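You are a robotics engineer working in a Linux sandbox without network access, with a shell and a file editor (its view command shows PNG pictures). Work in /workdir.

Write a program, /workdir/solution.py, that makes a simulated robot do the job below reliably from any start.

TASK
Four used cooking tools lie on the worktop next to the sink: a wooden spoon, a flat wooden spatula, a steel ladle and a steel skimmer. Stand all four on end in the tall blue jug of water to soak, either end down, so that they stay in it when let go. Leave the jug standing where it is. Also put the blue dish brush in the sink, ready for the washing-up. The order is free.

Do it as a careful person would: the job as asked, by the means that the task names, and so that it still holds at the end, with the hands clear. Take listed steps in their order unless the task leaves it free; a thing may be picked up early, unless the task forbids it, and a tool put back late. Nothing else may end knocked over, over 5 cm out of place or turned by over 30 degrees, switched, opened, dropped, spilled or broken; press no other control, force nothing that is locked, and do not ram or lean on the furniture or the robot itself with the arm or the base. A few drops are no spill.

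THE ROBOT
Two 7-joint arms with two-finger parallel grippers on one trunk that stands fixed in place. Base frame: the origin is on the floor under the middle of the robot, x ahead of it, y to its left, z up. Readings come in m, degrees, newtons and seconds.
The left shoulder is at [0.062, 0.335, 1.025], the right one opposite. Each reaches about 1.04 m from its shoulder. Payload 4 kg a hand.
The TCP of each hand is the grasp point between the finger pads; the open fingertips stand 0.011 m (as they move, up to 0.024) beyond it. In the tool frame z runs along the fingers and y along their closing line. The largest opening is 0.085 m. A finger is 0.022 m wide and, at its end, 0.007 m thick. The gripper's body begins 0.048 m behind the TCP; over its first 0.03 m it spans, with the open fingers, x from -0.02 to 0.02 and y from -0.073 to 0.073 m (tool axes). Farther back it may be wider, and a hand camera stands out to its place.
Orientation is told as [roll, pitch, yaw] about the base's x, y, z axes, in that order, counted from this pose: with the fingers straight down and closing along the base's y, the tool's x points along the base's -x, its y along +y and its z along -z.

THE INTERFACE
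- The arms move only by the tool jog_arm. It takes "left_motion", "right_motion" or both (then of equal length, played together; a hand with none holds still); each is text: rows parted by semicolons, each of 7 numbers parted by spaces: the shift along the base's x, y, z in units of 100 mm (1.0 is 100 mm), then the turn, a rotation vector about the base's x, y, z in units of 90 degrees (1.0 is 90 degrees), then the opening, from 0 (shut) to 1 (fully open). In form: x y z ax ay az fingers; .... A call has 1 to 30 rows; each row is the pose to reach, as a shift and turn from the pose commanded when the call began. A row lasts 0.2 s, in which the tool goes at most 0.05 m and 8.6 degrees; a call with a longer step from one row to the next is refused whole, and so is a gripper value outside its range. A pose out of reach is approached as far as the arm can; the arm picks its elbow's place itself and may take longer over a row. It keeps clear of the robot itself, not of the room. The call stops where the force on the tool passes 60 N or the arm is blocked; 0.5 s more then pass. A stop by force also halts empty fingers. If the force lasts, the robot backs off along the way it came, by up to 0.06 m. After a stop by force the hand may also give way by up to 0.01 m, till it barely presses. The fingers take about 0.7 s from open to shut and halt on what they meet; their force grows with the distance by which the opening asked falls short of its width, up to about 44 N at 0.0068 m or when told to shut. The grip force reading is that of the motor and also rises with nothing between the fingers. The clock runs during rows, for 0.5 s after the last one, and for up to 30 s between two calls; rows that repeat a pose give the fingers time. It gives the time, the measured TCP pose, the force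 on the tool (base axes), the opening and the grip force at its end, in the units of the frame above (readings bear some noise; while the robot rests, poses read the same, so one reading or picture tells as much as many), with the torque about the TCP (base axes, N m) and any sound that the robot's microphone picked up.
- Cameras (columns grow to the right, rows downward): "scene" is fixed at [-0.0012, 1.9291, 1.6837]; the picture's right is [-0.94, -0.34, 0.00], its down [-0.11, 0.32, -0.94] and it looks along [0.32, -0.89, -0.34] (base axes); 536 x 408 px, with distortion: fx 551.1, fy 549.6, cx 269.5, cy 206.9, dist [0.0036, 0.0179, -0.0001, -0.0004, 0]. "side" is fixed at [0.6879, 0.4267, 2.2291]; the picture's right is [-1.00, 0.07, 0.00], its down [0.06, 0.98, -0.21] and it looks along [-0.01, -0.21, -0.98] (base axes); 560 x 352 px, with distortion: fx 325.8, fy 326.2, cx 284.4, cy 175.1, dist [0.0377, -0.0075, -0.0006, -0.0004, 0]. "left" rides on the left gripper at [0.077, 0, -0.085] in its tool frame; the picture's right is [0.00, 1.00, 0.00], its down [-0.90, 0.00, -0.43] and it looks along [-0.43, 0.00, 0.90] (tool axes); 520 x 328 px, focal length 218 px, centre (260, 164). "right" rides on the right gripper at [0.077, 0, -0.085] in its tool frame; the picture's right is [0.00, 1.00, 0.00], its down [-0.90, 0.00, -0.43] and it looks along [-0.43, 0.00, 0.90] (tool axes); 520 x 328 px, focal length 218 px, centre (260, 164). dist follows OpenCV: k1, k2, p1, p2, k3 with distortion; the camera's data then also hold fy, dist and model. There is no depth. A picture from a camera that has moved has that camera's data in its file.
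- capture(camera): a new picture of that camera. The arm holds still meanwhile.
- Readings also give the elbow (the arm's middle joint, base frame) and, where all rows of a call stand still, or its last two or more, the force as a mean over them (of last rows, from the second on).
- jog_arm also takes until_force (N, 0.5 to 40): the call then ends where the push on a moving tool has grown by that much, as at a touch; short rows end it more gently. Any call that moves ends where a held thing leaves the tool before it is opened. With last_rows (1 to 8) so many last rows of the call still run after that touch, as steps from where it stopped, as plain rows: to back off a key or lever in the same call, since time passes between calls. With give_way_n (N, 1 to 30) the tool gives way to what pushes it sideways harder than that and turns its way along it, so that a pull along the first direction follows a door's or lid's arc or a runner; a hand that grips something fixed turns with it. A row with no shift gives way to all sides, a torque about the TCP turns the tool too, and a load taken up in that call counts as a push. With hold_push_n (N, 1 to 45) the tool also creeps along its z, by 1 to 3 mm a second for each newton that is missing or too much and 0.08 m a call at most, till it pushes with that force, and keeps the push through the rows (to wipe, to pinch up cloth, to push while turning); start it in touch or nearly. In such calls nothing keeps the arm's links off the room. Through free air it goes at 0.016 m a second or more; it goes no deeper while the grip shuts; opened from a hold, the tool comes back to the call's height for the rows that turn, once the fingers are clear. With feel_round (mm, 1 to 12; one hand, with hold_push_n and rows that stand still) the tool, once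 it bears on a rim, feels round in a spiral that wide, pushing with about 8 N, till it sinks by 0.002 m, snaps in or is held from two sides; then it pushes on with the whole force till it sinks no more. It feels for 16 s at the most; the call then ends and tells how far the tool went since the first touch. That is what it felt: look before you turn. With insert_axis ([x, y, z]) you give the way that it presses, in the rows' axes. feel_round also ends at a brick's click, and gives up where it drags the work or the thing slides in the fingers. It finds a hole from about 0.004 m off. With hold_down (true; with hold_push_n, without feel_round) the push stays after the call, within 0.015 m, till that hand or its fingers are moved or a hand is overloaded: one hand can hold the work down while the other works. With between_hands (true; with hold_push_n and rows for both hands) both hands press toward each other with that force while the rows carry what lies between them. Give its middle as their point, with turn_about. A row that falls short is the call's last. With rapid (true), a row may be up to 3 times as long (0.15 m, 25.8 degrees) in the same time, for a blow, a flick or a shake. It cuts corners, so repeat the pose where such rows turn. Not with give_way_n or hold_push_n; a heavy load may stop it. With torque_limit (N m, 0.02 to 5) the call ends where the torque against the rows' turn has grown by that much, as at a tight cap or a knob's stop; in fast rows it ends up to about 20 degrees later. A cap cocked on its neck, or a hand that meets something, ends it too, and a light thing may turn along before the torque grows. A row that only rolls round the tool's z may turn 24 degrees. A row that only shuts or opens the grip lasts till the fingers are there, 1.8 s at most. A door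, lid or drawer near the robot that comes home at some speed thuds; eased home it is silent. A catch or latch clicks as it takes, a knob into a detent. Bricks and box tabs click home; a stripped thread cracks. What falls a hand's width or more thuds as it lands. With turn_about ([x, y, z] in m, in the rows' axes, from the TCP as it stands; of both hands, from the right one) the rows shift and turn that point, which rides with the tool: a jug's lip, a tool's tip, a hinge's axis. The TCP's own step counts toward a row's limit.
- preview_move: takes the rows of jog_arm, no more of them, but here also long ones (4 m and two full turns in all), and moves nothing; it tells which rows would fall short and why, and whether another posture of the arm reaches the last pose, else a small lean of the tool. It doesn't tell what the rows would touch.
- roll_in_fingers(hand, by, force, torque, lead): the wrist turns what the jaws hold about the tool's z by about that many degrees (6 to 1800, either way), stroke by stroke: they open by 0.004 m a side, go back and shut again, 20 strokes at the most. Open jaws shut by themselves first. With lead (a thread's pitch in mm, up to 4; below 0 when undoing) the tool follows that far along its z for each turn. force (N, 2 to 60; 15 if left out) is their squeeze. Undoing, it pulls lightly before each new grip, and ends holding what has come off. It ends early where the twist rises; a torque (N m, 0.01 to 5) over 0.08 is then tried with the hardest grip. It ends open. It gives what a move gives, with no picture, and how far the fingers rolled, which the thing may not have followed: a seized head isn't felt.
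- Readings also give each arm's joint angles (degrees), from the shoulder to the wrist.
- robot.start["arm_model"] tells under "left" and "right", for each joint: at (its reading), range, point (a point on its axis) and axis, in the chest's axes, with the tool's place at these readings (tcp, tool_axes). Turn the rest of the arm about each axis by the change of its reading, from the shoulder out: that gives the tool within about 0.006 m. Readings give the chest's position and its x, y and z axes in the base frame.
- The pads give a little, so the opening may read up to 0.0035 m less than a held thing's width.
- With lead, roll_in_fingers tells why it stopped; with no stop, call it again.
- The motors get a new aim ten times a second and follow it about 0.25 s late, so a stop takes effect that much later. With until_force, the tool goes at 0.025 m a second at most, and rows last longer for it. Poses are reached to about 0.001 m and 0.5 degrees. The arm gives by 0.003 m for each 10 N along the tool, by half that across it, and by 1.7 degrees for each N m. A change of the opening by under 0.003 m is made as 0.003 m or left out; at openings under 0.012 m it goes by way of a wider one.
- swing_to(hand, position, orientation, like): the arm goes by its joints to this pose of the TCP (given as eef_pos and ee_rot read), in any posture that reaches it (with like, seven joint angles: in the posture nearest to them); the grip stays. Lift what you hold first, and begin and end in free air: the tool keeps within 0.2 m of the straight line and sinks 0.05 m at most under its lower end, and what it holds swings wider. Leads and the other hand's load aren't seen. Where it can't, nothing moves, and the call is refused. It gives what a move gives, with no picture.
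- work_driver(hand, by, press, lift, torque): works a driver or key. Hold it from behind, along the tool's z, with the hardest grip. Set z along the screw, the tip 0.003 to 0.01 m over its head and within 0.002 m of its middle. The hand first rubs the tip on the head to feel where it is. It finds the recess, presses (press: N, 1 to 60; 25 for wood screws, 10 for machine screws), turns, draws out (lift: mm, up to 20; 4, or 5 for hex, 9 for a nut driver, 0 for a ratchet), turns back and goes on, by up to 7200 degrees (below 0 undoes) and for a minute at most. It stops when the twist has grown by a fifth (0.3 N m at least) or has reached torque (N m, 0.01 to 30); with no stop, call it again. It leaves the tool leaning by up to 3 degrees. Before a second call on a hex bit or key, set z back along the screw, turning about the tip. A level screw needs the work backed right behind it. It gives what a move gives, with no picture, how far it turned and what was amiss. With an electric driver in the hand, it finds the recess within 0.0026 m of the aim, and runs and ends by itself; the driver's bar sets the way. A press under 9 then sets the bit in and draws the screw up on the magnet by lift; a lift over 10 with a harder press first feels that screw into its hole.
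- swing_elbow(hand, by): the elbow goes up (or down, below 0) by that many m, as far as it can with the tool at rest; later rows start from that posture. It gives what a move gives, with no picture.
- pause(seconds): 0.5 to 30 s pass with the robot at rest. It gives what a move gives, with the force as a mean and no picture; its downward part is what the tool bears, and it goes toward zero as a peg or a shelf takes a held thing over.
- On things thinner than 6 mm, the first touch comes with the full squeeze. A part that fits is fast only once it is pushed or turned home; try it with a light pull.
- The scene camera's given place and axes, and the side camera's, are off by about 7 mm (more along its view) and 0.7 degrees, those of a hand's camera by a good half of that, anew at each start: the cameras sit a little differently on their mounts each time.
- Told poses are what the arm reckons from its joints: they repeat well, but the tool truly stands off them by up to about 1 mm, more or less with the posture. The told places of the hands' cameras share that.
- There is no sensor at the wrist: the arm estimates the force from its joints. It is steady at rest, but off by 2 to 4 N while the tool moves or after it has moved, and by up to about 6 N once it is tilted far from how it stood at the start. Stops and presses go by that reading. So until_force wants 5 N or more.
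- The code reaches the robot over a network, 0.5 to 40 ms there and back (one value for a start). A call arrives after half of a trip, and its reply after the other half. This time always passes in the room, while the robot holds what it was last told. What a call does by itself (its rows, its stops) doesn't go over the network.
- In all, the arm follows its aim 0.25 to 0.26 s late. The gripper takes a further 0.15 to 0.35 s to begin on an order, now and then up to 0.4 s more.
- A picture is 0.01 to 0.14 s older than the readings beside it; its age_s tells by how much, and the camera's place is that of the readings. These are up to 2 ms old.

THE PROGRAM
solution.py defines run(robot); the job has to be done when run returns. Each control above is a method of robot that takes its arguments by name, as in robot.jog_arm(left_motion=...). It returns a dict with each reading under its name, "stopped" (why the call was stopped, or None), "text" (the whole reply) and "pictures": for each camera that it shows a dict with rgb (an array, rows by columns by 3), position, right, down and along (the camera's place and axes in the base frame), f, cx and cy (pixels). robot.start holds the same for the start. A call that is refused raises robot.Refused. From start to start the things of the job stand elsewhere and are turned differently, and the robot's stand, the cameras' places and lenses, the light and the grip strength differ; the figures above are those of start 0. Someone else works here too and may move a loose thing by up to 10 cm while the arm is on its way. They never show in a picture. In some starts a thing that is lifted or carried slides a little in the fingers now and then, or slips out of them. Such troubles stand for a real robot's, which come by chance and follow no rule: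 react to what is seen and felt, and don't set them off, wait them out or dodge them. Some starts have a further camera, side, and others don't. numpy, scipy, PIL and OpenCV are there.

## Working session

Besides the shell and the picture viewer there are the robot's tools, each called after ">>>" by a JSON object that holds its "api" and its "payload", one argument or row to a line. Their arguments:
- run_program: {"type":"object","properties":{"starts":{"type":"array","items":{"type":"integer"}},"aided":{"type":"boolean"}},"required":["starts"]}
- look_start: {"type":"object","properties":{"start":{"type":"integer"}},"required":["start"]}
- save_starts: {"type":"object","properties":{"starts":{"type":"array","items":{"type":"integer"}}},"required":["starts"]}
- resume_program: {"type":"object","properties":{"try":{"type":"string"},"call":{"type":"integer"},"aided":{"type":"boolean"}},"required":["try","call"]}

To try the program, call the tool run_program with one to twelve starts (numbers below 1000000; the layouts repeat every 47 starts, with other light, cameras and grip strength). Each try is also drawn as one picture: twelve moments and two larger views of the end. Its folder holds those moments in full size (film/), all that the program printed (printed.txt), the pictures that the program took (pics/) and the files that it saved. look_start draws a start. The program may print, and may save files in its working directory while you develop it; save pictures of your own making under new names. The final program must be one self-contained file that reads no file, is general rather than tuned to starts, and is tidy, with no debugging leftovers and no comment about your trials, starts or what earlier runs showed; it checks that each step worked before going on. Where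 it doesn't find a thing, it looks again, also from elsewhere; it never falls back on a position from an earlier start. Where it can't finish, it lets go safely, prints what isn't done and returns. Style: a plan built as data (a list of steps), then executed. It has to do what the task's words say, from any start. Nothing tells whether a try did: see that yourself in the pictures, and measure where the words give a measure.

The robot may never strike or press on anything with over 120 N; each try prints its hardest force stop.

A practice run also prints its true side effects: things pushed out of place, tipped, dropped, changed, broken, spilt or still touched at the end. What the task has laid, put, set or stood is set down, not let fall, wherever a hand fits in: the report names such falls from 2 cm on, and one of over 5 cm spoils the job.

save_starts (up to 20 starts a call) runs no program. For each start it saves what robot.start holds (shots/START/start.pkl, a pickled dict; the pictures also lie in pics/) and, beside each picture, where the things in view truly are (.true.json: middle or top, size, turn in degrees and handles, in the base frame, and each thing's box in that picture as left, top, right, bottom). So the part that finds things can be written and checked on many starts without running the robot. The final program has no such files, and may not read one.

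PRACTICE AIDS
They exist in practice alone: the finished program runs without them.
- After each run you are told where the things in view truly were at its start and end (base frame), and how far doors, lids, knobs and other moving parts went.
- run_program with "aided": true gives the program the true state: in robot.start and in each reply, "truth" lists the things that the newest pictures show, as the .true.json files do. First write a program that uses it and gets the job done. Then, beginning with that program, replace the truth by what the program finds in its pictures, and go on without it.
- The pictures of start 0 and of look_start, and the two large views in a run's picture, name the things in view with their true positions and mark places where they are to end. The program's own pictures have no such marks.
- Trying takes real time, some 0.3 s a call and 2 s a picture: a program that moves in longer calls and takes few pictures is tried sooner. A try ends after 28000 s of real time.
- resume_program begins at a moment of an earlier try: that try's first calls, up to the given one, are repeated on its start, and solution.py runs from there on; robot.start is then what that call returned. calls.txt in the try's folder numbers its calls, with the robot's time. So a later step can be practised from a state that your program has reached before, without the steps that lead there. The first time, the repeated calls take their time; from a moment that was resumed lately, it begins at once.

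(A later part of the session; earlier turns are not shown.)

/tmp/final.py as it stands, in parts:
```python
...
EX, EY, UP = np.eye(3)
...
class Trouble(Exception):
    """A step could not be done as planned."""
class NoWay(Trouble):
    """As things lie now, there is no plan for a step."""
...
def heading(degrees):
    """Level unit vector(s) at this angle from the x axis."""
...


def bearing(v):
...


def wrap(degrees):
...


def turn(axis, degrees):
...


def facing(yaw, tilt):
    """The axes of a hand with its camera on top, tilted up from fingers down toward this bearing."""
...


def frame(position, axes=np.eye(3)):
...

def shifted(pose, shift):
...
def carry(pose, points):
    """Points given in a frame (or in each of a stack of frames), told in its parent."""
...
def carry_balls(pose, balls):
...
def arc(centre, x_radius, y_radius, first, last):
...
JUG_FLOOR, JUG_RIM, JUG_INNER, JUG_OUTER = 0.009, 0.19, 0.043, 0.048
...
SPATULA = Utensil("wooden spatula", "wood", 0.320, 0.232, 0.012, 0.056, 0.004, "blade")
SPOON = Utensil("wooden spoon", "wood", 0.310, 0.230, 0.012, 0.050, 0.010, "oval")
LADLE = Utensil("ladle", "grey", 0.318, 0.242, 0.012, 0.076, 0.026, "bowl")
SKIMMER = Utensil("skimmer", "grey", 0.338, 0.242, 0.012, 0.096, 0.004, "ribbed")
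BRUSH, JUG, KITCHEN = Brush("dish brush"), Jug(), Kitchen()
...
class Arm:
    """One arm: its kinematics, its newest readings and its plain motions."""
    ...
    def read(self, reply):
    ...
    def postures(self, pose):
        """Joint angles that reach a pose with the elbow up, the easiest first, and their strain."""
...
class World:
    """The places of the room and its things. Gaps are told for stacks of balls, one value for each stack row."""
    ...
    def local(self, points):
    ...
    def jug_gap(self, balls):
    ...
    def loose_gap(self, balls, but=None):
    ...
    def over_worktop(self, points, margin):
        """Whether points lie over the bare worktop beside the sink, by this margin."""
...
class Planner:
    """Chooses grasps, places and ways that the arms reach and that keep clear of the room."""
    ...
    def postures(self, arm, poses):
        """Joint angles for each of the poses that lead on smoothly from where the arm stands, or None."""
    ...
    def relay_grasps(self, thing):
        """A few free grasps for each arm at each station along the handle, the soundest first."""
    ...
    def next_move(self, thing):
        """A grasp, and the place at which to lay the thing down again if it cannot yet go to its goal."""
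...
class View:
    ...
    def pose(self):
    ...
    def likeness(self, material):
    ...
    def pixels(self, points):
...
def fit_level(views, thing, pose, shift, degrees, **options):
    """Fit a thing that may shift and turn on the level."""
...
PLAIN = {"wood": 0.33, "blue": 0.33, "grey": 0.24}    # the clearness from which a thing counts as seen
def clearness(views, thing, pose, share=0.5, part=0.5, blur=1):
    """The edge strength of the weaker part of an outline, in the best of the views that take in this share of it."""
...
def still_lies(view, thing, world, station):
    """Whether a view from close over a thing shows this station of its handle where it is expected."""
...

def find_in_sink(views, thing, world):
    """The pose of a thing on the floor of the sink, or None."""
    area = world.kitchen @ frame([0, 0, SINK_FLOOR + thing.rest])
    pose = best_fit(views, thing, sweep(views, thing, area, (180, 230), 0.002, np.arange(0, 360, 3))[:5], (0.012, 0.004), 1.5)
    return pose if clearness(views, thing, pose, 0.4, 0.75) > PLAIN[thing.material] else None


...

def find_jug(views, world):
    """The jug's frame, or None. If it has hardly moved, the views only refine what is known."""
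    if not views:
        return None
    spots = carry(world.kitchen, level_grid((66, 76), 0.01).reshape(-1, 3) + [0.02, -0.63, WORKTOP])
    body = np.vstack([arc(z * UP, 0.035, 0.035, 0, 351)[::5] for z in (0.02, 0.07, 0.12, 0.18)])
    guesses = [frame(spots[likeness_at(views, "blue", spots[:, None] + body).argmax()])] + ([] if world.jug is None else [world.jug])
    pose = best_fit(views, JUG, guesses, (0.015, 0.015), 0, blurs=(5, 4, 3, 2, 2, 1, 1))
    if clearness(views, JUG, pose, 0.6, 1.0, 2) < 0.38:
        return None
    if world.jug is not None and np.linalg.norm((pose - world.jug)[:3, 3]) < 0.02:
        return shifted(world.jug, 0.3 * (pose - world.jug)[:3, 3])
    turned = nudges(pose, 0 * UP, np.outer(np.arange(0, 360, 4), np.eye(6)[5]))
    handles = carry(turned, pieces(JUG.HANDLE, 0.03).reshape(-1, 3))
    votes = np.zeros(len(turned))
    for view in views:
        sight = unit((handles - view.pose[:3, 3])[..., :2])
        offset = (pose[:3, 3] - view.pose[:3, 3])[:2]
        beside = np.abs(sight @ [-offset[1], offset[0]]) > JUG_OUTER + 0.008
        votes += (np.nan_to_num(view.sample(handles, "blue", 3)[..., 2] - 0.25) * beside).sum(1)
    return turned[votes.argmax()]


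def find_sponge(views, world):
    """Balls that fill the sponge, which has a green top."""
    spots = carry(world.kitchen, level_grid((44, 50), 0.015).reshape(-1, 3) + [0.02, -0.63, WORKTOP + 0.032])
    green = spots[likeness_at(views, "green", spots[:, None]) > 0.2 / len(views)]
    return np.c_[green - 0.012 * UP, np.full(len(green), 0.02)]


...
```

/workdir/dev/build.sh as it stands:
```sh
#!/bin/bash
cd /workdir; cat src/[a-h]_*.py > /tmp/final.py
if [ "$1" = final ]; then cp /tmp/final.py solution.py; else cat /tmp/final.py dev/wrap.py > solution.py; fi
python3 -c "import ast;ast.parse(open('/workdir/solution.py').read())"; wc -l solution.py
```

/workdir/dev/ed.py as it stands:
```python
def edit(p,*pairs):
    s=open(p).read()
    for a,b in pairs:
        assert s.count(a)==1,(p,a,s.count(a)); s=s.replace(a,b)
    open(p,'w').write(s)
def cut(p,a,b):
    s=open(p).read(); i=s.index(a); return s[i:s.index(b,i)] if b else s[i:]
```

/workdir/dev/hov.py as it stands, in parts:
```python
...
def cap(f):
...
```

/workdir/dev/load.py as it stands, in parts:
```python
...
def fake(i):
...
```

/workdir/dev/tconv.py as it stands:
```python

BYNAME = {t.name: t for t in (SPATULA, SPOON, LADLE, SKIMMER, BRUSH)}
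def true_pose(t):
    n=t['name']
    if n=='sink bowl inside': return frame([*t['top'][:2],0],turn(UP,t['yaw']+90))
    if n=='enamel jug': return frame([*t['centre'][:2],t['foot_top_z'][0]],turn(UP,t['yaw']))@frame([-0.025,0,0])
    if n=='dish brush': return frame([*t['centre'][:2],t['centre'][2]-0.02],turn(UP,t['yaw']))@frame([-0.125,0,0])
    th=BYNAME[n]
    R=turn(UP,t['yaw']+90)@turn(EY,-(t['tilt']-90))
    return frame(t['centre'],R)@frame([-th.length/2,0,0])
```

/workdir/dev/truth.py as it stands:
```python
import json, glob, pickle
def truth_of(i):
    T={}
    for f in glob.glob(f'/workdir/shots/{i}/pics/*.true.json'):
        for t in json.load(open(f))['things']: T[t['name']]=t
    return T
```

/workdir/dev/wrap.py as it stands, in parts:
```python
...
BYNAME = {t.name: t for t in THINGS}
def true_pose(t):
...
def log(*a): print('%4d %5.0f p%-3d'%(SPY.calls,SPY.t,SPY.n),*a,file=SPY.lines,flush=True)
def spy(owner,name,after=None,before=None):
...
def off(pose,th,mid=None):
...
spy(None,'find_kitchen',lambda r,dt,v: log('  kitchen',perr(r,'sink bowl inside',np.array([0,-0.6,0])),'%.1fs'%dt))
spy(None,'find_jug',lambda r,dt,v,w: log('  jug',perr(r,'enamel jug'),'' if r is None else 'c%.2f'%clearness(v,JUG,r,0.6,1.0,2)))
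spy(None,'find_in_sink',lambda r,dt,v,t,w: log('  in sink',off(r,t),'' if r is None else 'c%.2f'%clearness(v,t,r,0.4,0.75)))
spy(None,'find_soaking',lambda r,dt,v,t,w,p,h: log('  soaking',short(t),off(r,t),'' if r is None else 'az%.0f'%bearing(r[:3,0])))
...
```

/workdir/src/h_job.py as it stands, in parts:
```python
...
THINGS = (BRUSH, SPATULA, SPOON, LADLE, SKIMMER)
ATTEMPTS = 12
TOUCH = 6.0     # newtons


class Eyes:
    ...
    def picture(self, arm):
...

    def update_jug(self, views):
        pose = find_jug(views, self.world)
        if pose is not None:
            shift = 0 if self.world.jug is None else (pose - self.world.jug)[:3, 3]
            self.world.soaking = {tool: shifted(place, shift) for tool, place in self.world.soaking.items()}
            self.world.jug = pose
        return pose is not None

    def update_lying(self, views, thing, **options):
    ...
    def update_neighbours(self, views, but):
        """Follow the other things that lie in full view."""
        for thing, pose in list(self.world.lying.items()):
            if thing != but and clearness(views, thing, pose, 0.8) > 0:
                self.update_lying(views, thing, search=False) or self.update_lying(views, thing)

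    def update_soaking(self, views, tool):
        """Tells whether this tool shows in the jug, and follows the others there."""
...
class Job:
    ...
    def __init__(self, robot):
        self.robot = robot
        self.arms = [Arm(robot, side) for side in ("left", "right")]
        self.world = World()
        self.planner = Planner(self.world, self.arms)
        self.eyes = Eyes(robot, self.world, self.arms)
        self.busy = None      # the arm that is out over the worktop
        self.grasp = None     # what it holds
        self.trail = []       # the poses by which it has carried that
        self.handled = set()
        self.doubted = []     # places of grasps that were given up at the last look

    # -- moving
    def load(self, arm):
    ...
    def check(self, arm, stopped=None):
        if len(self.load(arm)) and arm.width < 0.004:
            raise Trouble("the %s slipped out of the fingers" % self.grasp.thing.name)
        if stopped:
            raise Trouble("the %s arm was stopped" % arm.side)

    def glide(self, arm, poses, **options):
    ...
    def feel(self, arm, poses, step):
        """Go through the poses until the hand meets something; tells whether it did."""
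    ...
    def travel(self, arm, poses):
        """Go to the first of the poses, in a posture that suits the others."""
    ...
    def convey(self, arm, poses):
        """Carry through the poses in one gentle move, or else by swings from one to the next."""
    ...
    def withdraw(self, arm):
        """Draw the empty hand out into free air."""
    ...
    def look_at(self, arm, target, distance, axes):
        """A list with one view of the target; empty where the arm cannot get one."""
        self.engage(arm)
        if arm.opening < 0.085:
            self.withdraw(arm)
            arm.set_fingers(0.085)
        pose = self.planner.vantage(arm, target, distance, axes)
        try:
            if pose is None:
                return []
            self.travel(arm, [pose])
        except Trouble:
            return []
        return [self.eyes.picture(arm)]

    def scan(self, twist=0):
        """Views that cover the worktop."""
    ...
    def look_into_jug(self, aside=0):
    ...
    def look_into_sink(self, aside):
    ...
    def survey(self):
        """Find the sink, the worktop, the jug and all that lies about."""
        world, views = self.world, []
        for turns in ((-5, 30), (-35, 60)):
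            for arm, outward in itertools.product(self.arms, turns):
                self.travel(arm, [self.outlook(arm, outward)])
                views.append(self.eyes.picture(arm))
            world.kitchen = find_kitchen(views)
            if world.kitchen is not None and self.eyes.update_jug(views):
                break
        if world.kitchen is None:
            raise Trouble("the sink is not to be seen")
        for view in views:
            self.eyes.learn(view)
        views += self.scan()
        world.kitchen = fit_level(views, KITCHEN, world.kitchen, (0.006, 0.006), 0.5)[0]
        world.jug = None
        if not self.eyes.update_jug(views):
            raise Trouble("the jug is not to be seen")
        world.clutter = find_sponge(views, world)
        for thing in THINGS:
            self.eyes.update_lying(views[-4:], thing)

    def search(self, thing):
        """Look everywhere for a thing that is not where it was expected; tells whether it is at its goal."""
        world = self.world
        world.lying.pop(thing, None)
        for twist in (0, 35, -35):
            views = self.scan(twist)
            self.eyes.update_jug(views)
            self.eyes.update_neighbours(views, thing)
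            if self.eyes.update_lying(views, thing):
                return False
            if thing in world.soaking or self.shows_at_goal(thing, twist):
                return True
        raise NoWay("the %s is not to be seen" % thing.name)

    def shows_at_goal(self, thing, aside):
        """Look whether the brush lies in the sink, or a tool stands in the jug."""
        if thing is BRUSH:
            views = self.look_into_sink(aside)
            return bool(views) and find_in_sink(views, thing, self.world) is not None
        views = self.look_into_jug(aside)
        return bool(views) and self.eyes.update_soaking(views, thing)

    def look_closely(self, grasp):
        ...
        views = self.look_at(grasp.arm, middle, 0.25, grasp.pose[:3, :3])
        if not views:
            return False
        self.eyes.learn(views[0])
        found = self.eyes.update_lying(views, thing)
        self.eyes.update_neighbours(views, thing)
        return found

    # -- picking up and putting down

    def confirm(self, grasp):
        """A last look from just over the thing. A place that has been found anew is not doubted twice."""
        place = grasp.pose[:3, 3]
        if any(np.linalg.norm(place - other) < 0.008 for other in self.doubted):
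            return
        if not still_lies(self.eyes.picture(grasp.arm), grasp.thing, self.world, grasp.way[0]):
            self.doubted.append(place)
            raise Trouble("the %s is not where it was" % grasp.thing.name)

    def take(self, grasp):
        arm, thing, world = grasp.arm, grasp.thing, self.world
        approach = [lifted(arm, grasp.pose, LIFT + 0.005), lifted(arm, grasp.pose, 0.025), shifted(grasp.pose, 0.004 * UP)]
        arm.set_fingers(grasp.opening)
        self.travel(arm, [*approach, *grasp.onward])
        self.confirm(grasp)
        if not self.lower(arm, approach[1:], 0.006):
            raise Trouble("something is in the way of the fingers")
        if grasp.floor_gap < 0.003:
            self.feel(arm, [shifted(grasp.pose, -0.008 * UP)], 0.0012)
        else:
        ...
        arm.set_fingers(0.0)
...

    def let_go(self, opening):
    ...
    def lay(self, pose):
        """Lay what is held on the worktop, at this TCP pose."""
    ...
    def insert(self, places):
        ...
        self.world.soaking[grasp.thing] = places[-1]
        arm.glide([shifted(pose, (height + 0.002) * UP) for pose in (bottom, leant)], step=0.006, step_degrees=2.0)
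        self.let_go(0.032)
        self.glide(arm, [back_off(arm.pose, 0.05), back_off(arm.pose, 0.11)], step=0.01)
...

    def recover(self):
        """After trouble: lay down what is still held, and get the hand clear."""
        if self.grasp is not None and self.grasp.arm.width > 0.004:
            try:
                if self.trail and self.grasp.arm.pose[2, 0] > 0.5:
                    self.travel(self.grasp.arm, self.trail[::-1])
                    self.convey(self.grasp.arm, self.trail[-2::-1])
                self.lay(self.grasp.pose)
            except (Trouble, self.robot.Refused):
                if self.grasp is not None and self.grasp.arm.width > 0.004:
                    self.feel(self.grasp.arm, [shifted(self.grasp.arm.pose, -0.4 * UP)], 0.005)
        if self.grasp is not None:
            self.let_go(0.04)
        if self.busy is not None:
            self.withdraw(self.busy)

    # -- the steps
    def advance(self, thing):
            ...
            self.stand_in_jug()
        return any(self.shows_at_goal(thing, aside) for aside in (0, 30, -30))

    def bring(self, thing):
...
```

View /tmp/m.png

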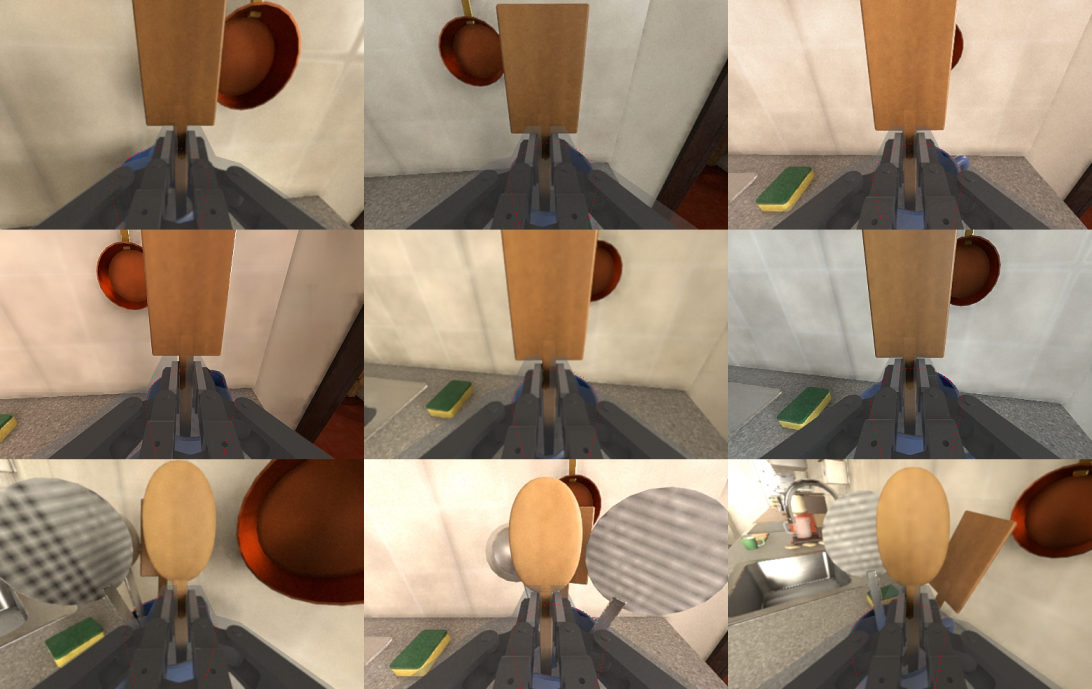

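```bash
cd /workdir && cat > /tmp/t.py <<'EOF'
exec(open('/workdir/dev/hov.py').read())
def m(v,jug):
    rings=np.vstack([arc(z*UP,JUG_OUTER+0.015,JUG_OUTER+0.015,0,351) for z in (0,JUG_RIM)])
    mask=np.zeros(v.light.shape,np.uint8); cv2.fillConvexPoly(mask,cv2.convexHull(v.pixels(carry(jug,rings)).astype(np.int32)),1)
    blue=(v.likeness('blue')>0.9)&(v.light>3.3)
    return int((blue&(mask>0)).sum()),int((blue&(mask==0)).sum())
out=[]
for f in sorted(glob.glob('/workdir/runs/015_*/cap_*via*.pkl')):
    v,w,th=cap(f)
    if v.arm.pose[2,3]>1.2: continue
    out.append(m(v,w.jug))
print(out)
EOF
python3 /tmp/t.py; sed -n '/move skimmer/,$p' runs/015_start15/log.txt | grep -E "insert|felt|jug|hold" | cut -c1-130
```

```text
[(1143, 0), (1511, 0), (1700, 0), (1578, 17), (1402, 0), (1948, 0), (1949, 0), (1272, 0), (2068, 1), (1556, 0), (1973, 0), (1421, 0), (1777, 0), (1532, 0), (1866, 0), (1148, 0), (1230, 0), (1879, 71), (2227, 7), (2205, 0), (2077, 79), (1725, 75), (1908, 3), (2459, 58), (1291, 0), (1421, 0), (1724, 0), (745, 0), (1739, 110), (1278, 47), (2123, 71), (881, 78), (1281, 0), (1643, 0), (1643, 0), (974, 0), (827, 0), (1676, 0), (1868, 6), (974, 0)]
 114   255 p28    felt [-0.  0.  6.] [-1.5, 1.8, 2.0]
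 128   278 p32    jug [-1.  -0.5  0. ] c0.55
 130   284 p33    jug [-1.4 -0.8  0. ] c0.61
 138   302 p35    felt [0. 0. 6.] [-0.6, 1.9, 0.6]
 143   310 p36    hold [-1. -1.  0.] yaw51 tilt180 -> [ 1. -1.  0.] yaw51 tilt180
 143   310 p36    jug [-1.4 -1.   0. ] c0.59
 143   310 p36    insertion az56 lean17 risk2.3 1.0s
 147   315 p37    hold [ 2.  0. -1.] yaw1 tilt180 -> [ 1.  0. -1.] yaw1 tilt180
 152   332 p38    felt [-1. -0. 12.] [-1.9, 1.5, 4.3]
 155   340 p38    inserted True [ -16.   31.   -7.   91. -132.   25.  155.]
 159   350 p39     (truth: enamel jug [0.912, -0.378, 0.995] -> [0.913, -0.373, 0.995] 160.0 0 )
 161   352 p40    jug [-2.3  0.9  4. ] c0.50
 168   368 p42    felt [-0.  0.  6.] [-3.2, 2.5, 1.4]
 173   378 p43    hold [-1. -0. -2.] yaw24 tilt179 -> [-0. -0. -2.] yaw24 tilt179
 173   378 p43    jug [-3.1  0.8  4. ] c0.56
 173   378 p43    insertion az77 lean17 risk1.5 0.8s
 177   383 p44    hold [ 1. -1. -2.] yaw5 tilt179 -> [-0. -1. -2.] yaw5 tilt179
 182   398 p45    felt [-0. -0. 17.] [-0.7, 2.0, 5.6]
 185   405 p45    inserted True [-42.  48. -35.  88.  65. -40. -12.]
```

```bash
cd /workdir && cat > /tmp/e.py <<'EOF'
exec(open('dev/ed.py').read())
edit('src/g_fit.py',
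('''def find_sponge(views, world):''','''def jug_is_below(view, world):
    """Whether the blue that shows past the fingers is where the jug is expected."""
    rings = np.vstack([arc(z * UP, JUG_OUTER + 0.015, JUG_OUTER + 0.015, 0, 351) for z in (0, JUG_RIM)])
    expected = np.zeros(view.light.shape, np.uint8)
    cv2.fillConvexPoly(expected, cv2.convexHull(view.pixels(carry(world.jug, rings)).astype(np.int32)), 1)
    blue = expected[(view.likeness("blue") > 0.9) & (view.light > 3.3)]
    return blue.sum() > 250 and blue.mean() > 0.6


def find_sponge(views, world):'''))
edit('src/h_job.py',
('''        self.doubted = []     # places of grasps that were given up at the last look
''','''        self.doubted = []     # places that a last look has not borne out
'''),
('''    def confirm(self, grasp):
        """A last look from just over the thing. A place that has been found anew is not doubted twice."""
        place = grasp.pose[:3, 3]
        if any(np.linalg.norm(place - other) < 0.008 for other in self.doubted):
            return
        if not still_lies(self.eyes.picture(grasp.arm), grasp.thing, self.world, grasp.way[0]):
            self.doubted.append(place)
            raise Trouble("the %s is not where it was" % grasp.thing.name)

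''',''),
('''    # -- picking up and putting down
''','''    def confirm(self, arm, pose, test, *arguments):
        """Test a last view before the fingers shut or open. A place that has been found anew is not doubted twice."""
        place = pose[:3, 3]
        if any(np.linalg.norm(place - other) < 0.008 for other in self.doubted):
            return True
        if test(self.eyes.picture(arm), *arguments):
            return True
        self.doubted.append(place)
        return False

    # -- picking up and putting down
'''),
('''        self.confirm(grasp)
''','''        if not self.confirm(arm, grasp.pose, still_lies, thing, world, grasp.way[0]):
            raise Trouble("the %s is not where it was" % thing.name)
'''),
('''        self.eyes.picture(arm)
        self.feel(arm, [shifted(bottom, -0.012 * UP)], 0.0012)
''','''        if not self.confirm(arm, self.world.jug, jug_is_below, self.world):
            self.glide(arm, [inside, entry, near], step=0.008)
            raise Trouble("the jug is not where it was")
        self.feel(arm, [shifted(bottom, -0.012 * UP)], 0.0012)
'''),
('''        arm.glide([shifted(pose, (height + 0.002) * UP) for pose in (bottom, leant)], step=0.006, step_degrees=2.0)
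''','''        self.feel(arm, [shifted(pose, (height + 0.002) * UP) for pose in (bottom, leant)], 0.004)
'''),
('''            if thing in world.soaking or self.shows_at_goal(thing, twist):
                return True
        raise NoWay("the %s is not to be seen" % thing.name)

    def shows_at_goal(self, thing, aside):
        """Look whether the brush lies in the sink, or a tool stands in the jug."""
        if thing is BRUSH:
            views = self.look_into_sink(aside)
            return bool(views) and find_in_sink(views, thing, self.world) is not None
        views = self.look_into_jug(aside)
        return bool(views) and self.eyes.update_soaking(views, thing)
''','''            if thing in world.soaking:
                return True
        if self.shows_at_goal(thing):
            return True
        raise NoWay("the %s is not to be seen" % thing.name)

    def shows_at_goal(self, thing):
        """Look, from several sides if need be, whether the brush lies in the sink or a tool stands in the jug."""
        look = self.look_into_sink if thing is BRUSH else self.look_into_jug
        for views in filter(None, map(look, (0, 30, -30))):
            if lies_in_sink(views, thing, self.world) if thing is BRUSH else self.eyes.update_soaking(views, thing):
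                return True
        return False
'''),
('''        return any(self.shows_at_goal(thing, aside) for aside in (0, 30, -30))
''','''        return self.shows_at_goal(thing)
'''),
('''                self.update_lying(views, thing, search=False) or self.update_lying(views, thing)
''','''                if not self.update_lying(views, thing, search=False):
                    self.update_lying(views, thing)
'''),
('''        if self.grasp is not None and self.grasp.arm.width > 0.004:
            try:
                if self.trail and self.grasp.arm.pose[2, 0] > 0.5:
                    self.travel(self.grasp.arm, self.trail[::-1])
                    self.convey(self.grasp.arm, self.trail[-2::-1])
                self.lay(self.grasp.pose)
            except (Trouble, self.robot.Refused):
                if self.grasp is not None and self.grasp.arm.width > 0.004:
                    self.feel(self.grasp.arm, [shifted(self.grasp.arm.pose, -0.4 * UP)], 0.005)
        if self.grasp is not None:
            self.let_go(0.04)
        if self.busy is not None:
            self.withdraw(self.busy)
''','''        arm = self.busy
        if self.grasp is not None and arm.width > EMPTY:
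            try:
                if self.trail and arm.pose[2, 0] > 0.5:
                    self.travel(arm, self.trail[::-1])
                    self.convey(arm, self.trail[-2::-1])
                self.lay(self.grasp.pose)
            except (Trouble, self.robot.Refused):
                if self.grasp is not None and arm.width > EMPTY:
                    arm.glide([shifted(arm.pose, -0.4 * UP)], step=0.005, until_force=TOUCH)
        if self.grasp is not None:
            self.let_go(0.04)
        if arm is not None:
            self.withdraw(arm)
'''),
('arm.width < 0.004','arm.width < EMPTY'),
('TOUCH = 6.0     # newtons\n','TOUCH = 6.0      # the push, in newtons, that counts as a touch\nEMPTY = 0.004    # fingers that shut farther than this hold nothing\n'),
('''        views += self.scan()
        world.kitchen = fit_level(views, KITCHEN, world.kitchen, (0.006, 0.006), 0.5)[0]
        world.jug = None
        if not self.eyes.update_jug(views):
            raise Trouble("the jug is not to be seen")
''','''        for twist in SCAN_TWISTS:
            near = self.scan(twist)
            views += near
            world.kitchen = fit_level(views, KITCHEN, world.kitchen, (0.006, 0.006), 0.5)[0]
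            if self.eyes.update_jug(views, afresh=True):
                break
        if world.jug is None:
            raise Trouble("the jug is not to be seen")
'''),
('self.eyes.update_lying(views[-4:], thing)','self.eyes.update_lying(near, thing)'),
('for twist in (0, 35, -35):','for twist in SCAN_TWISTS:'),
('ATTEMPTS = 12\n','ATTEMPTS = 12\nSCAN_TWISTS = (0, 35, -35)\n'),
('''    def update_jug(self, views):
        pose = find_jug(views, self.world)
''','''    def update_jug(self, views, afresh=False):
        pose = find_jug(views, self.world, None if afresh else self.world.jug)
'''))
edit('src/g_fit.py',
('def find_jug(views, world):','def find_jug(views, world, known):'),
('If it has hardly moved, the views only refine what is known.','If it has hardly moved, the views only refine the known one.'),
('([] if world.jug is None else [world.jug])','([] if known is None else [known])'),
('''    if world.jug is not None and np.linalg.norm((pose - world.jug)[:3, 3]) < 0.02:
        return shifted(world.jug, 0.3 * (pose - world.jug)[:3, 3])''','''    if known is not None and np.linalg.norm((pose - known)[:3, 3]) < 0.02:
        return shifted(known, 0.3 * (pose - known)[:3, 3])'''),
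('''def find_in_sink(views, thing, world):
    """The pose of a thing on the floor of the sink, or None."""''','''def lies_in_sink(views, thing, world):
    """Whether the views show a thing on the floor of the sink."""'''),
('return pose if clearness(views, thing, pose, 0.4, 0.75) > PLAIN[thing.material] else None','return clearness(views, thing, pose, 0.4, 0.75) > PLAIN[thing.material]'))
edit('dev/wrap.py',("lambda r,dt,v,w: log('  jug'","lambda r,dt,v,w,k: log('  jug'"),
("spy(None,'find_in_sink',lambda r,dt,v,t,w: log('  in sink',off(r,t),'' if r is None else 'c%.2f'%clearness(v,t,r,0.4,0.75)))","spy(None,'lies_in_sink',lambda r,dt,v,t,w: log('  in sink',r))\nspy(None,'jug_is_below',lambda r,dt,v,w: log('  below',r))"))
EOF
python3 /tmp/e.py; dev/build.sh; awk 'length>120' /tmp/final.py | wc -l; python3 -m black --version; python3 -m pyflakes --version; grep -h -A8 "SEARCH" runs/015_start23/log.txt | cut -c1-120 | head -5; grep -hE " jug " runs/015_*/log.txt | awk '{print ($5=="None")}' | sort | uniq -c
```

```text
1838 solution.py
56
  59   135 p14  SEARCH spatula
  68   150 p18    jug [-3.5 -0.8  3. ] c0.55
  68   150 p18    lying spatula search [-6. -0.  4.] yaw-1 tilt91 c0.66 1.5s
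  70   157 p19    jug [-3.7 -1.1  3. ] c0.71
  70   157 p19  TROUBLE in advance there is no way to take the wooden spatula
    115 0
      6 1
python3.13: No module named black
python3.13: No module named pyflakes
```

```bash
cd /workdir && cat > dev/mc.py <<'EOF'
exec(open('/workdir/dev/load.py').read())
seed=int(sys.argv[1]); rng=np.random.default_rng(seed); t0=time.time(); stat={}
while time.time()-t0<float(sys.argv[2]):
    i=int(rng.integers(0,30)); r=fake(i); T=truth_of(i)
    arms=[Arm(r,'left'),Arm(r,'right')]; w=World(); w.kitchen=true_pose(T['sink bowl inside']); w.jug=true_pose(T['enamel jug'])
    w.lying={th:true_pose(T[n]) for n,th in BYNAME.items()}; P=Planner(w,arms)
    for a in arms:
        s=np.sign(a.shoulder[1]); a.pose=frame(a.shoulder*[1,1,0]+0.38*heading(25.*s)+1.33*UP,facing(25*s,62)); a.joints=P.postures(a,[a.pose])[0]
    order=[BRUSH,SPATULA,LADLE,SKIMMER,SPOON]; k=int(rng.choice(5,p=[.5,.15,.05,.15,.15])); th=order[k]
    for o in order[:k]: del w.lying[o]
    for _ in range(50):
        p=w.lying[th]; c=carry(p,th.length/2*EX); d=heading(rng.uniform(0,360))*rng.uniform(0.03,0.1)
        q=frame(c+d)@frame([0,0,0],turn(UP,rng.normal(0,5 if th is BRUSH else 25)))@frame(-c)@p; b=carry_balls(q,th.balls)[None]
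        if w.over_worktop(b[0,:,:3],-0.0 if th is BRUSH else -0.04).all() and w.loose_gap(b,th)[0]>0.002: break
    else: continue
    w.lying[th]=q; res='ok'
    try: P.next_move(th)
    except NoWay:
        w.lying={th:q}
        try: P.next_move(th); res='later'
        except NoWay:
            res='FAIL'; print('FAIL',i,th.name,w.local(c+d).round(2),round(wrap(bearing(q[:3,0])-bearing(w.kitchen[:3,0]))),'jug',w.local(w.jug[:3,3])[:2].round(2),'juggap %.3f'%w.jug_gap(b)[0],'reach %.2f'%min(np.linalg.norm((b[0,:,:2]-a.shoulder[:2]),axis=1).min() for a in arms),'grasps',len(P.relay_grasps(th)),flush=True)
    stat[th.name,res]=stat.get((th.name,res),0)+1
print(stat)
EOF
export OMP_NUM_THREADS=1 OPENBLAS_NUM_THREADS=1; python3 dev/mc.py 1 420 > /tmp/a.txt & python3 dev/mc.py 2 420 > /tmp/b.txt; wait; cat /tmp/a.txt /tmp/b.txt
```

```text
{('wooden spoon', 'ok'): 33, ('wooden spatula', 'ok'): 33, ('dish brush', 'ok'): 128, ('skimmer', 'ok'): 39, ('ladle', 'ok'): 10, ('wooden spatula', 'later'): 1}
FAIL 22 dish brush [ 0.26 -0.63  0.9 ] -69 jug [ 0.16 -0.86] juggap 0.088 reach 0.96 grasps 0
{('dish brush', 'ok'): 115, ('skimmer', 'ok'): 36, ('wooden spatula', 'ok'): 44, ('ladle', 'ok'): 17, ('wooden spoon', 'ok'): 58, ('dish brush', 'FAIL'): 1, ('dish brush', 'later'): 1, ('wooden spatula', 'later'): 1}
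```

```bash
cd /workdir && python3 - <<'EOF'
import pickle,ast,re,collections
for i in range(30):
    s=pickle.load(open(f'shots/{i}/start.pkl','rb'))
    for c in('left','right'):
        p=s['pictures'][c]
        if 'dist' in p: print(i,c,p['dist'],p['f'],p['fy'])
print(sorted({(round(pickle.load(open(f'shots/{i}/start.pkl','rb'))['pictures']['left']['f']),pickle.load(open(f'shots/{i}/start.pkl','rb'))['pictures']['left']['rgb'].shape) for i in range(30)}))
src=open('/tmp/final.py').read(); t=ast.parse(src); words=collections.Counter(re.findall(r'[A-Za-z_]\w*',src))
names={n.name for n in ast.walk(t) if isinstance(n,(ast.FunctionDef,ast.ClassDef))}|{n.id for n in ast.walk(t) if isinstance(n,ast.Name) and isinstance(n.ctx,ast.Store)}|{n.attr for n in ast.walk(t) if isinstance(n,ast.Attribute) and isinstance(n.ctx,ast.Store)}
print([n for n in names if words[n]<2])
for f in ast.walk(t):
    if isinstance(f,ast.FunctionDef):
        st={n.id for n in ast.walk(f) if isinstance(n,ast.Name) and isinstance(n.ctx,ast.Store)}|{a.arg for a in f.args.args}; ld={n.id for n in ast.walk(f) if isinstance(n,ast.Name) and isinstance(n.ctx,ast.Load)}
        u=st-ld-{'_','self'}
        if u: print(f.name,u)
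EOF
grep -n '.\{121,\}' src/*.py | cut -d: -f1,2 | tr '\n' ' '; grep -c '.\{121,\}' src/*.py; grep -h '.\{121,\}' src/*.py
```

```text
[(218, (328, 520, 3))]
[]
outline {'eye'}
outline {'eye'}
src/a_head.py:97 src/b_shapes.py:39 src/b_shapes.py:48 src/b_shapes.py:85 src/b_shapes.py:98 src/b_shapes.py:113 src/b_shapes.py:143 src/c_arm.py:117 src/d_world.py:88 src/d_world.py:109 src/e_plan.py:43 src/e_plan.py:44 src/e_plan.py:82 src/e_plan.py:144 src/e_plan.py:163 src/e_plan.py:167 src/e_plan.py:175 src/e_plan.py:184 src/e_plan.py:194 src/e_plan.py:226 src/e_plan.py:229 src/e_plan.py:237 src/e_plan.py:245 src/e_plan.py:252 src/e_plan.py:258 src/e_plan.py:274 src/e_plan.py:307 src/e_plan.py:315 src/e_plan.py:320 src/e_plan.py:324 src/e_plan.py:329 src/e_plan.py:364 src/e_plan.py:374 src/e_plan.py:380 src/e_plan.py:381 src/f_view.py:23 src/f_view.py:24 src/f_view.py:49 src/f_view.py:109 src/f_view.py:112 src/f_view.py:116 src/f_view.py:125 src/g_fit.py:42 src/g_fit.py:67 src/g_fit.py:96 src/g_fit.py:119 src/g_fit.py:135 src/g_fit.py:150 src/g_fit.py:211 src/g_fit.py:226 src/h_job.py:56 src/h_job.py:109 src/h_job.py:123 src/h_job.py:165 src/h_job.py:188 src/h_job.py:282 src/a_head.py:1
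src/b_shapes.py:6
src/c_arm.py:1
src/d_world.py:2
src/e_plan.py:25
src/f_view.py:7
src/g_fit.py:8
src/h_job.py:6
    return np.stack([np.interp((np.arange(n) + 0.5) / n * run[-1], run, v) for v in np.transpose(points)], -1).reshape(-1, 4, 3)
        parts = [beads([0.004, 0, 0], [self.neck, 0, 0], 0.005, 0.009), beads([0.016, -0.008, 0], [0.016, 0.008, 0], 0.004, 0.02)]
        lines = [[[LOOP, -w, 0], [start, -w, 0]], [[start, w, 0], [LOOP, w, 0]], arc(LOOP / 2 * EX, LOOP / 2, LOOP_WIDTH / 2, 40, 320)]
        return np.vstack([np.c_[self.spine(s), np.interp(s, self.STATIONS, self.HALF_WIDTHS)], [0.225, 0, 0.022, 0.025]])
    HANDLE = np.array([[0.05, 0, 0.165], [0.085, 0, 0.165], [0.095, 0, 0.155], [0.095, 0, 0.065], [0.085, 0, 0.055], [0.05, 0, 0.05]])
        lines = [[(FRONT_EDGE, 0.5), (FRONT_EDGE, END_EDGE)], [(FRONT_EDGE, END_EDGE), (WALL, END_EDGE)], [(WALL, END_EDGE), (WALL, 0.5)]]
UNEXPLORED = np.array([[[0.2, -2, 0], [2, 2, 1.08]], [[0.7, -2, 0], [2, 2, 3]], [[-2, 0.9, 0], [2, 2, 3]], [[-2, -2, 0], [2, -0.9, 3]]])
        return "every row is in reach" in self.robot.preview_move(**{self.side + "_motion": self.rows(waypoints)})["text"]
        return np.vstack([np.zeros((0, 4))] + [carry_balls(pose, thing.balls) for thing, pose in places.items() if thing != but])
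        loops = [carry(np.linalg.inv(self.lying[tool]) @ pose, LOOP / 2 * EX) for other, pose in self.lying.items() if other not in (tool, BRUSH)]
        cost = abs(station - thing.neck + 0.017) / 0.05 + (pitch / 8 / max(play, 0.7)) ** 2 + (roll / 4 / play) ** 2 + (skew / 12) ** 2
    return Grasp(arm, thing, pose, np.linalg.inv(pose) @ aligned, opening, room + bite * axes[2, 2], way, cost + 0.2 * (flip < 0))
            effort = ((steps / 70) ** 2).sum(-1) + 1e3 * (steps.max(-1) > 80) if stages else ((steps / 130) ** 2).sum(-1)
        limbs = np.vstack([link_balls(other, *other.forward(other.joints[None]))[0], carry_balls(other.pose, hand_balls(other.width)),
            sway = np.linalg.norm(up - up[0], axis=1) + np.linalg.norm(up - up[-1], axis=1) - np.linalg.norm(up[-1] - up[0])
        wanted = np.minimum(0.02 if len(load) else 0.035, (self.body_gap(arm, ends, load) - 0.004 + 0.0005 * from_ends).min(1))
        for spread, detour in itertools.product(np.repeat([0.1, 0.2, 0.4, 0.6, 1.0], 50), (self.shifted_vias, self.bent_vias)):
        return np.clip(arm.joints + np.outer(shares, goal - arm.joints) + bend, arm.limits[:, 0] + 12, arm.limits[:, 1] - 5)
            options, _ = arm.postures(frame(pose[:3, 3] + pull * inward + rise * UP + aside * np.cross(UP, inward), pose[:3, :3] @ steadying))
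        """TCP poses that swing a lifted tool upright, low over the worktop, to where the camera sees the jug; or None."""
        for x, y, askew in itertools.product(np.arange(-0.18, 0.13, 0.04), np.arange(-0.88, -0.35, 0.04), range(-40, 41, 10)):
                cost = 4 * np.linalg.norm((spot - start[:3, 3])[:2]) + 2 * abs(distance - 0.27) + (askew / 60) ** 2 + (swing / 150) ** 2
                                 turn(UP, share * swing) @ Rotation.from_rotvec(share * tilting).as_matrix() @ start[:3, :3])
        """TCP poses that bring a tool to the jug, lower it in loop first and lean it on the rim; None if there are none."""
        for side, approach, lean, tip_in in itertools.product(range(-120, 121, 20), range(-45, 46, 15), (21, 17, 12, 7), (0, 7, 14)):
                cost = ((abs(side) - 20) / 60) ** 2 + (approach / 60) ** 2 + ((side - approach) / 90) ** 2 + 3 * crowding
                    max(0.0, 1 - world.soaking_gap(tool[:-2]).min() / 0.008), max(0.0, -world.soaking_gap(tool[-2:]).min() / 0.008)]
        for x, y, yaw, tilt in itertools.product(np.linspace(-0.1, 0.1, 7), np.linspace(-0.13, 0.13, 7), range(0, 360, 15), (0, 7, -7, 14, -14)):
                place = self.world.kitchen @ frame([x, y, SINK_FLOOR + rise], turn(UP, yaw) @ turn(EY, tilt)) @ frame([-BRUSH.length / 2, 0, 0])
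                    options.append((abs(tilt) / 5 + (askew / 120) ** 2 + 2 * y - 10 * min(spare, 0.03) + 30 * max(0.0, arm.extension(pose) - 0.7), pose))
            if (self.hand_gap(poses[:-1], 0.05) > 0.02 and self.world.gap(ride(np.array(poses[:-1]) @ hold, BRUSH.balls)).min() > 0.02
            ways = itertools.product([station], (1, -1), range(0, 56, 5 if thing is BRUSH else 10), range(-24, 25, 8), range(-60, 61, 15))
        for x, y, yaw in itertools.product(np.arange(-0.22, 0.2, 0.04), np.arange(-0.9, -0.3, 0.04), range(-120, 121, 20)):
            if arm.extension(pose) < arm.STRETCH - 0.01 and world.over_worktop(carry(place, thing.balls[:, :3]), 0.035).all():
                options.append((np.linalg.norm(spot - middle) + abs(yaw) / 300 + 4 * max(0.0, distance - 0.64), pose, place))
        plain = ~self.hidden & (np.abs(red - green - 0.05) < 0.2) & (np.abs(red - blue - 0.1) < 0.4) & (self.light > 4.2)
        self.warmth, self.redness = (tint - (np.median(tint[plain]) if plain.any() else 0) for tint in (red - blue, red - green))
            cv2.circle(mask, tuple(np.rint(pixel).astype(int).tolist()), round((ball[3] + 0.002) / self.pixel_size(ball[:3])) + 1, 1, -1)
        small, large = (view.sample(spot + level_grid((n, n), cell), "grey") for view, n in ((a, 40), (b, 40 + 2 * reach)))
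        small, large = (np.clip(p[..., 0] - cv2.GaussianBlur(p[..., 0], (0, 0), 4), -0.06, 0.06) for p in (small, large))
            peaks = [k + (p[2] - p[0]) / (4 * p[1] - 2 * p[0] - 2 * p[2]) for k, p in ((i, fit[i - 1:i + 2, j]), (j, fit[i, j - 1:j + 2]))]
        gaps = [(a.on_level(pairs[:, 0], WORKTOP) - b.on_level(pairs[:, 1], WORKTOP)).ravel() / 0.0005 for a, b, pairs in matches]
        trials = np.vstack([best, best[random.integers(len(best), size=count)] + random.normal(size=(count, len(spread))) * spread / 2 ** k])
        strength = sum(np.nan_to_num(edge_strength(*(cv2.filter2D(flat, -1, kernel) for kernel in kernels)) - CHANCE) for flat in flats)
    return max((fit_level(views, thing, guess, shift, degrees, **options) for guess in guesses), key=lambda result: result[1])[0]
        guesses += sweep(views, thing, area, (380, 440), 0.002, np.arange(0, 360, 3), free=lambda grid: world.over_worktop(grid, margin))[:5]
    pose = best_fit(views, thing, sweep(views, thing, area, (180, 230), 0.002, np.arange(0, 360, 3))[:5], (0.012, 0.004), 1.5)
    guesses = [frame(spots[likeness_at(views, "blue", spots[:, None] + body).argmax()])] + ([] if known is None else [known])
    """Poses of a tool that stands in the jug, for rows of: where it rests on the rim, how far askew its foot is, its twist."""
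    pose, _ = fit(views, Head(tool), lambda steps: nudges(leaning(world.jug, angles + steps[:, :3]), tool.neck * EX, steps[:, 3:]),
        guesses = [world.soaking[tool]] if tool in world.soaking else leaning(world.jug, np.outer(range(0, 360, 90), [1, 0, 1]))
        """Go down through the poses, going on twice after a stop; tells whether the hand gets within this slack of the last."""
                stopped = arm.glide([*arm.forward(np.linspace(arm.joints, joints, 6)[1:-1])[1], pose], step=0.02, step_degrees=4.0)
            arm.glide([max(poses, key=lambda pose: self.planner.hand_gap(between(arm.pose, pose, 0.03, 90), arm.width))], step=0.012)
        views = [view for x, y, yaw, tilt, distance in ((-0.1, -0.42, 60, 15, 0.32), (0, -0.6, 0, 15, 0.38), (-0.12, -0.8, -60, 15, 0.32), (0.14, -0.66, 0, 45, 0.42))
        approach = [lifted(arm, grasp.pose, LIFT + 0.005), lifted(arm, grasp.pose, 0.025), shifted(grasp.pose, 0.004 * UP)]
```

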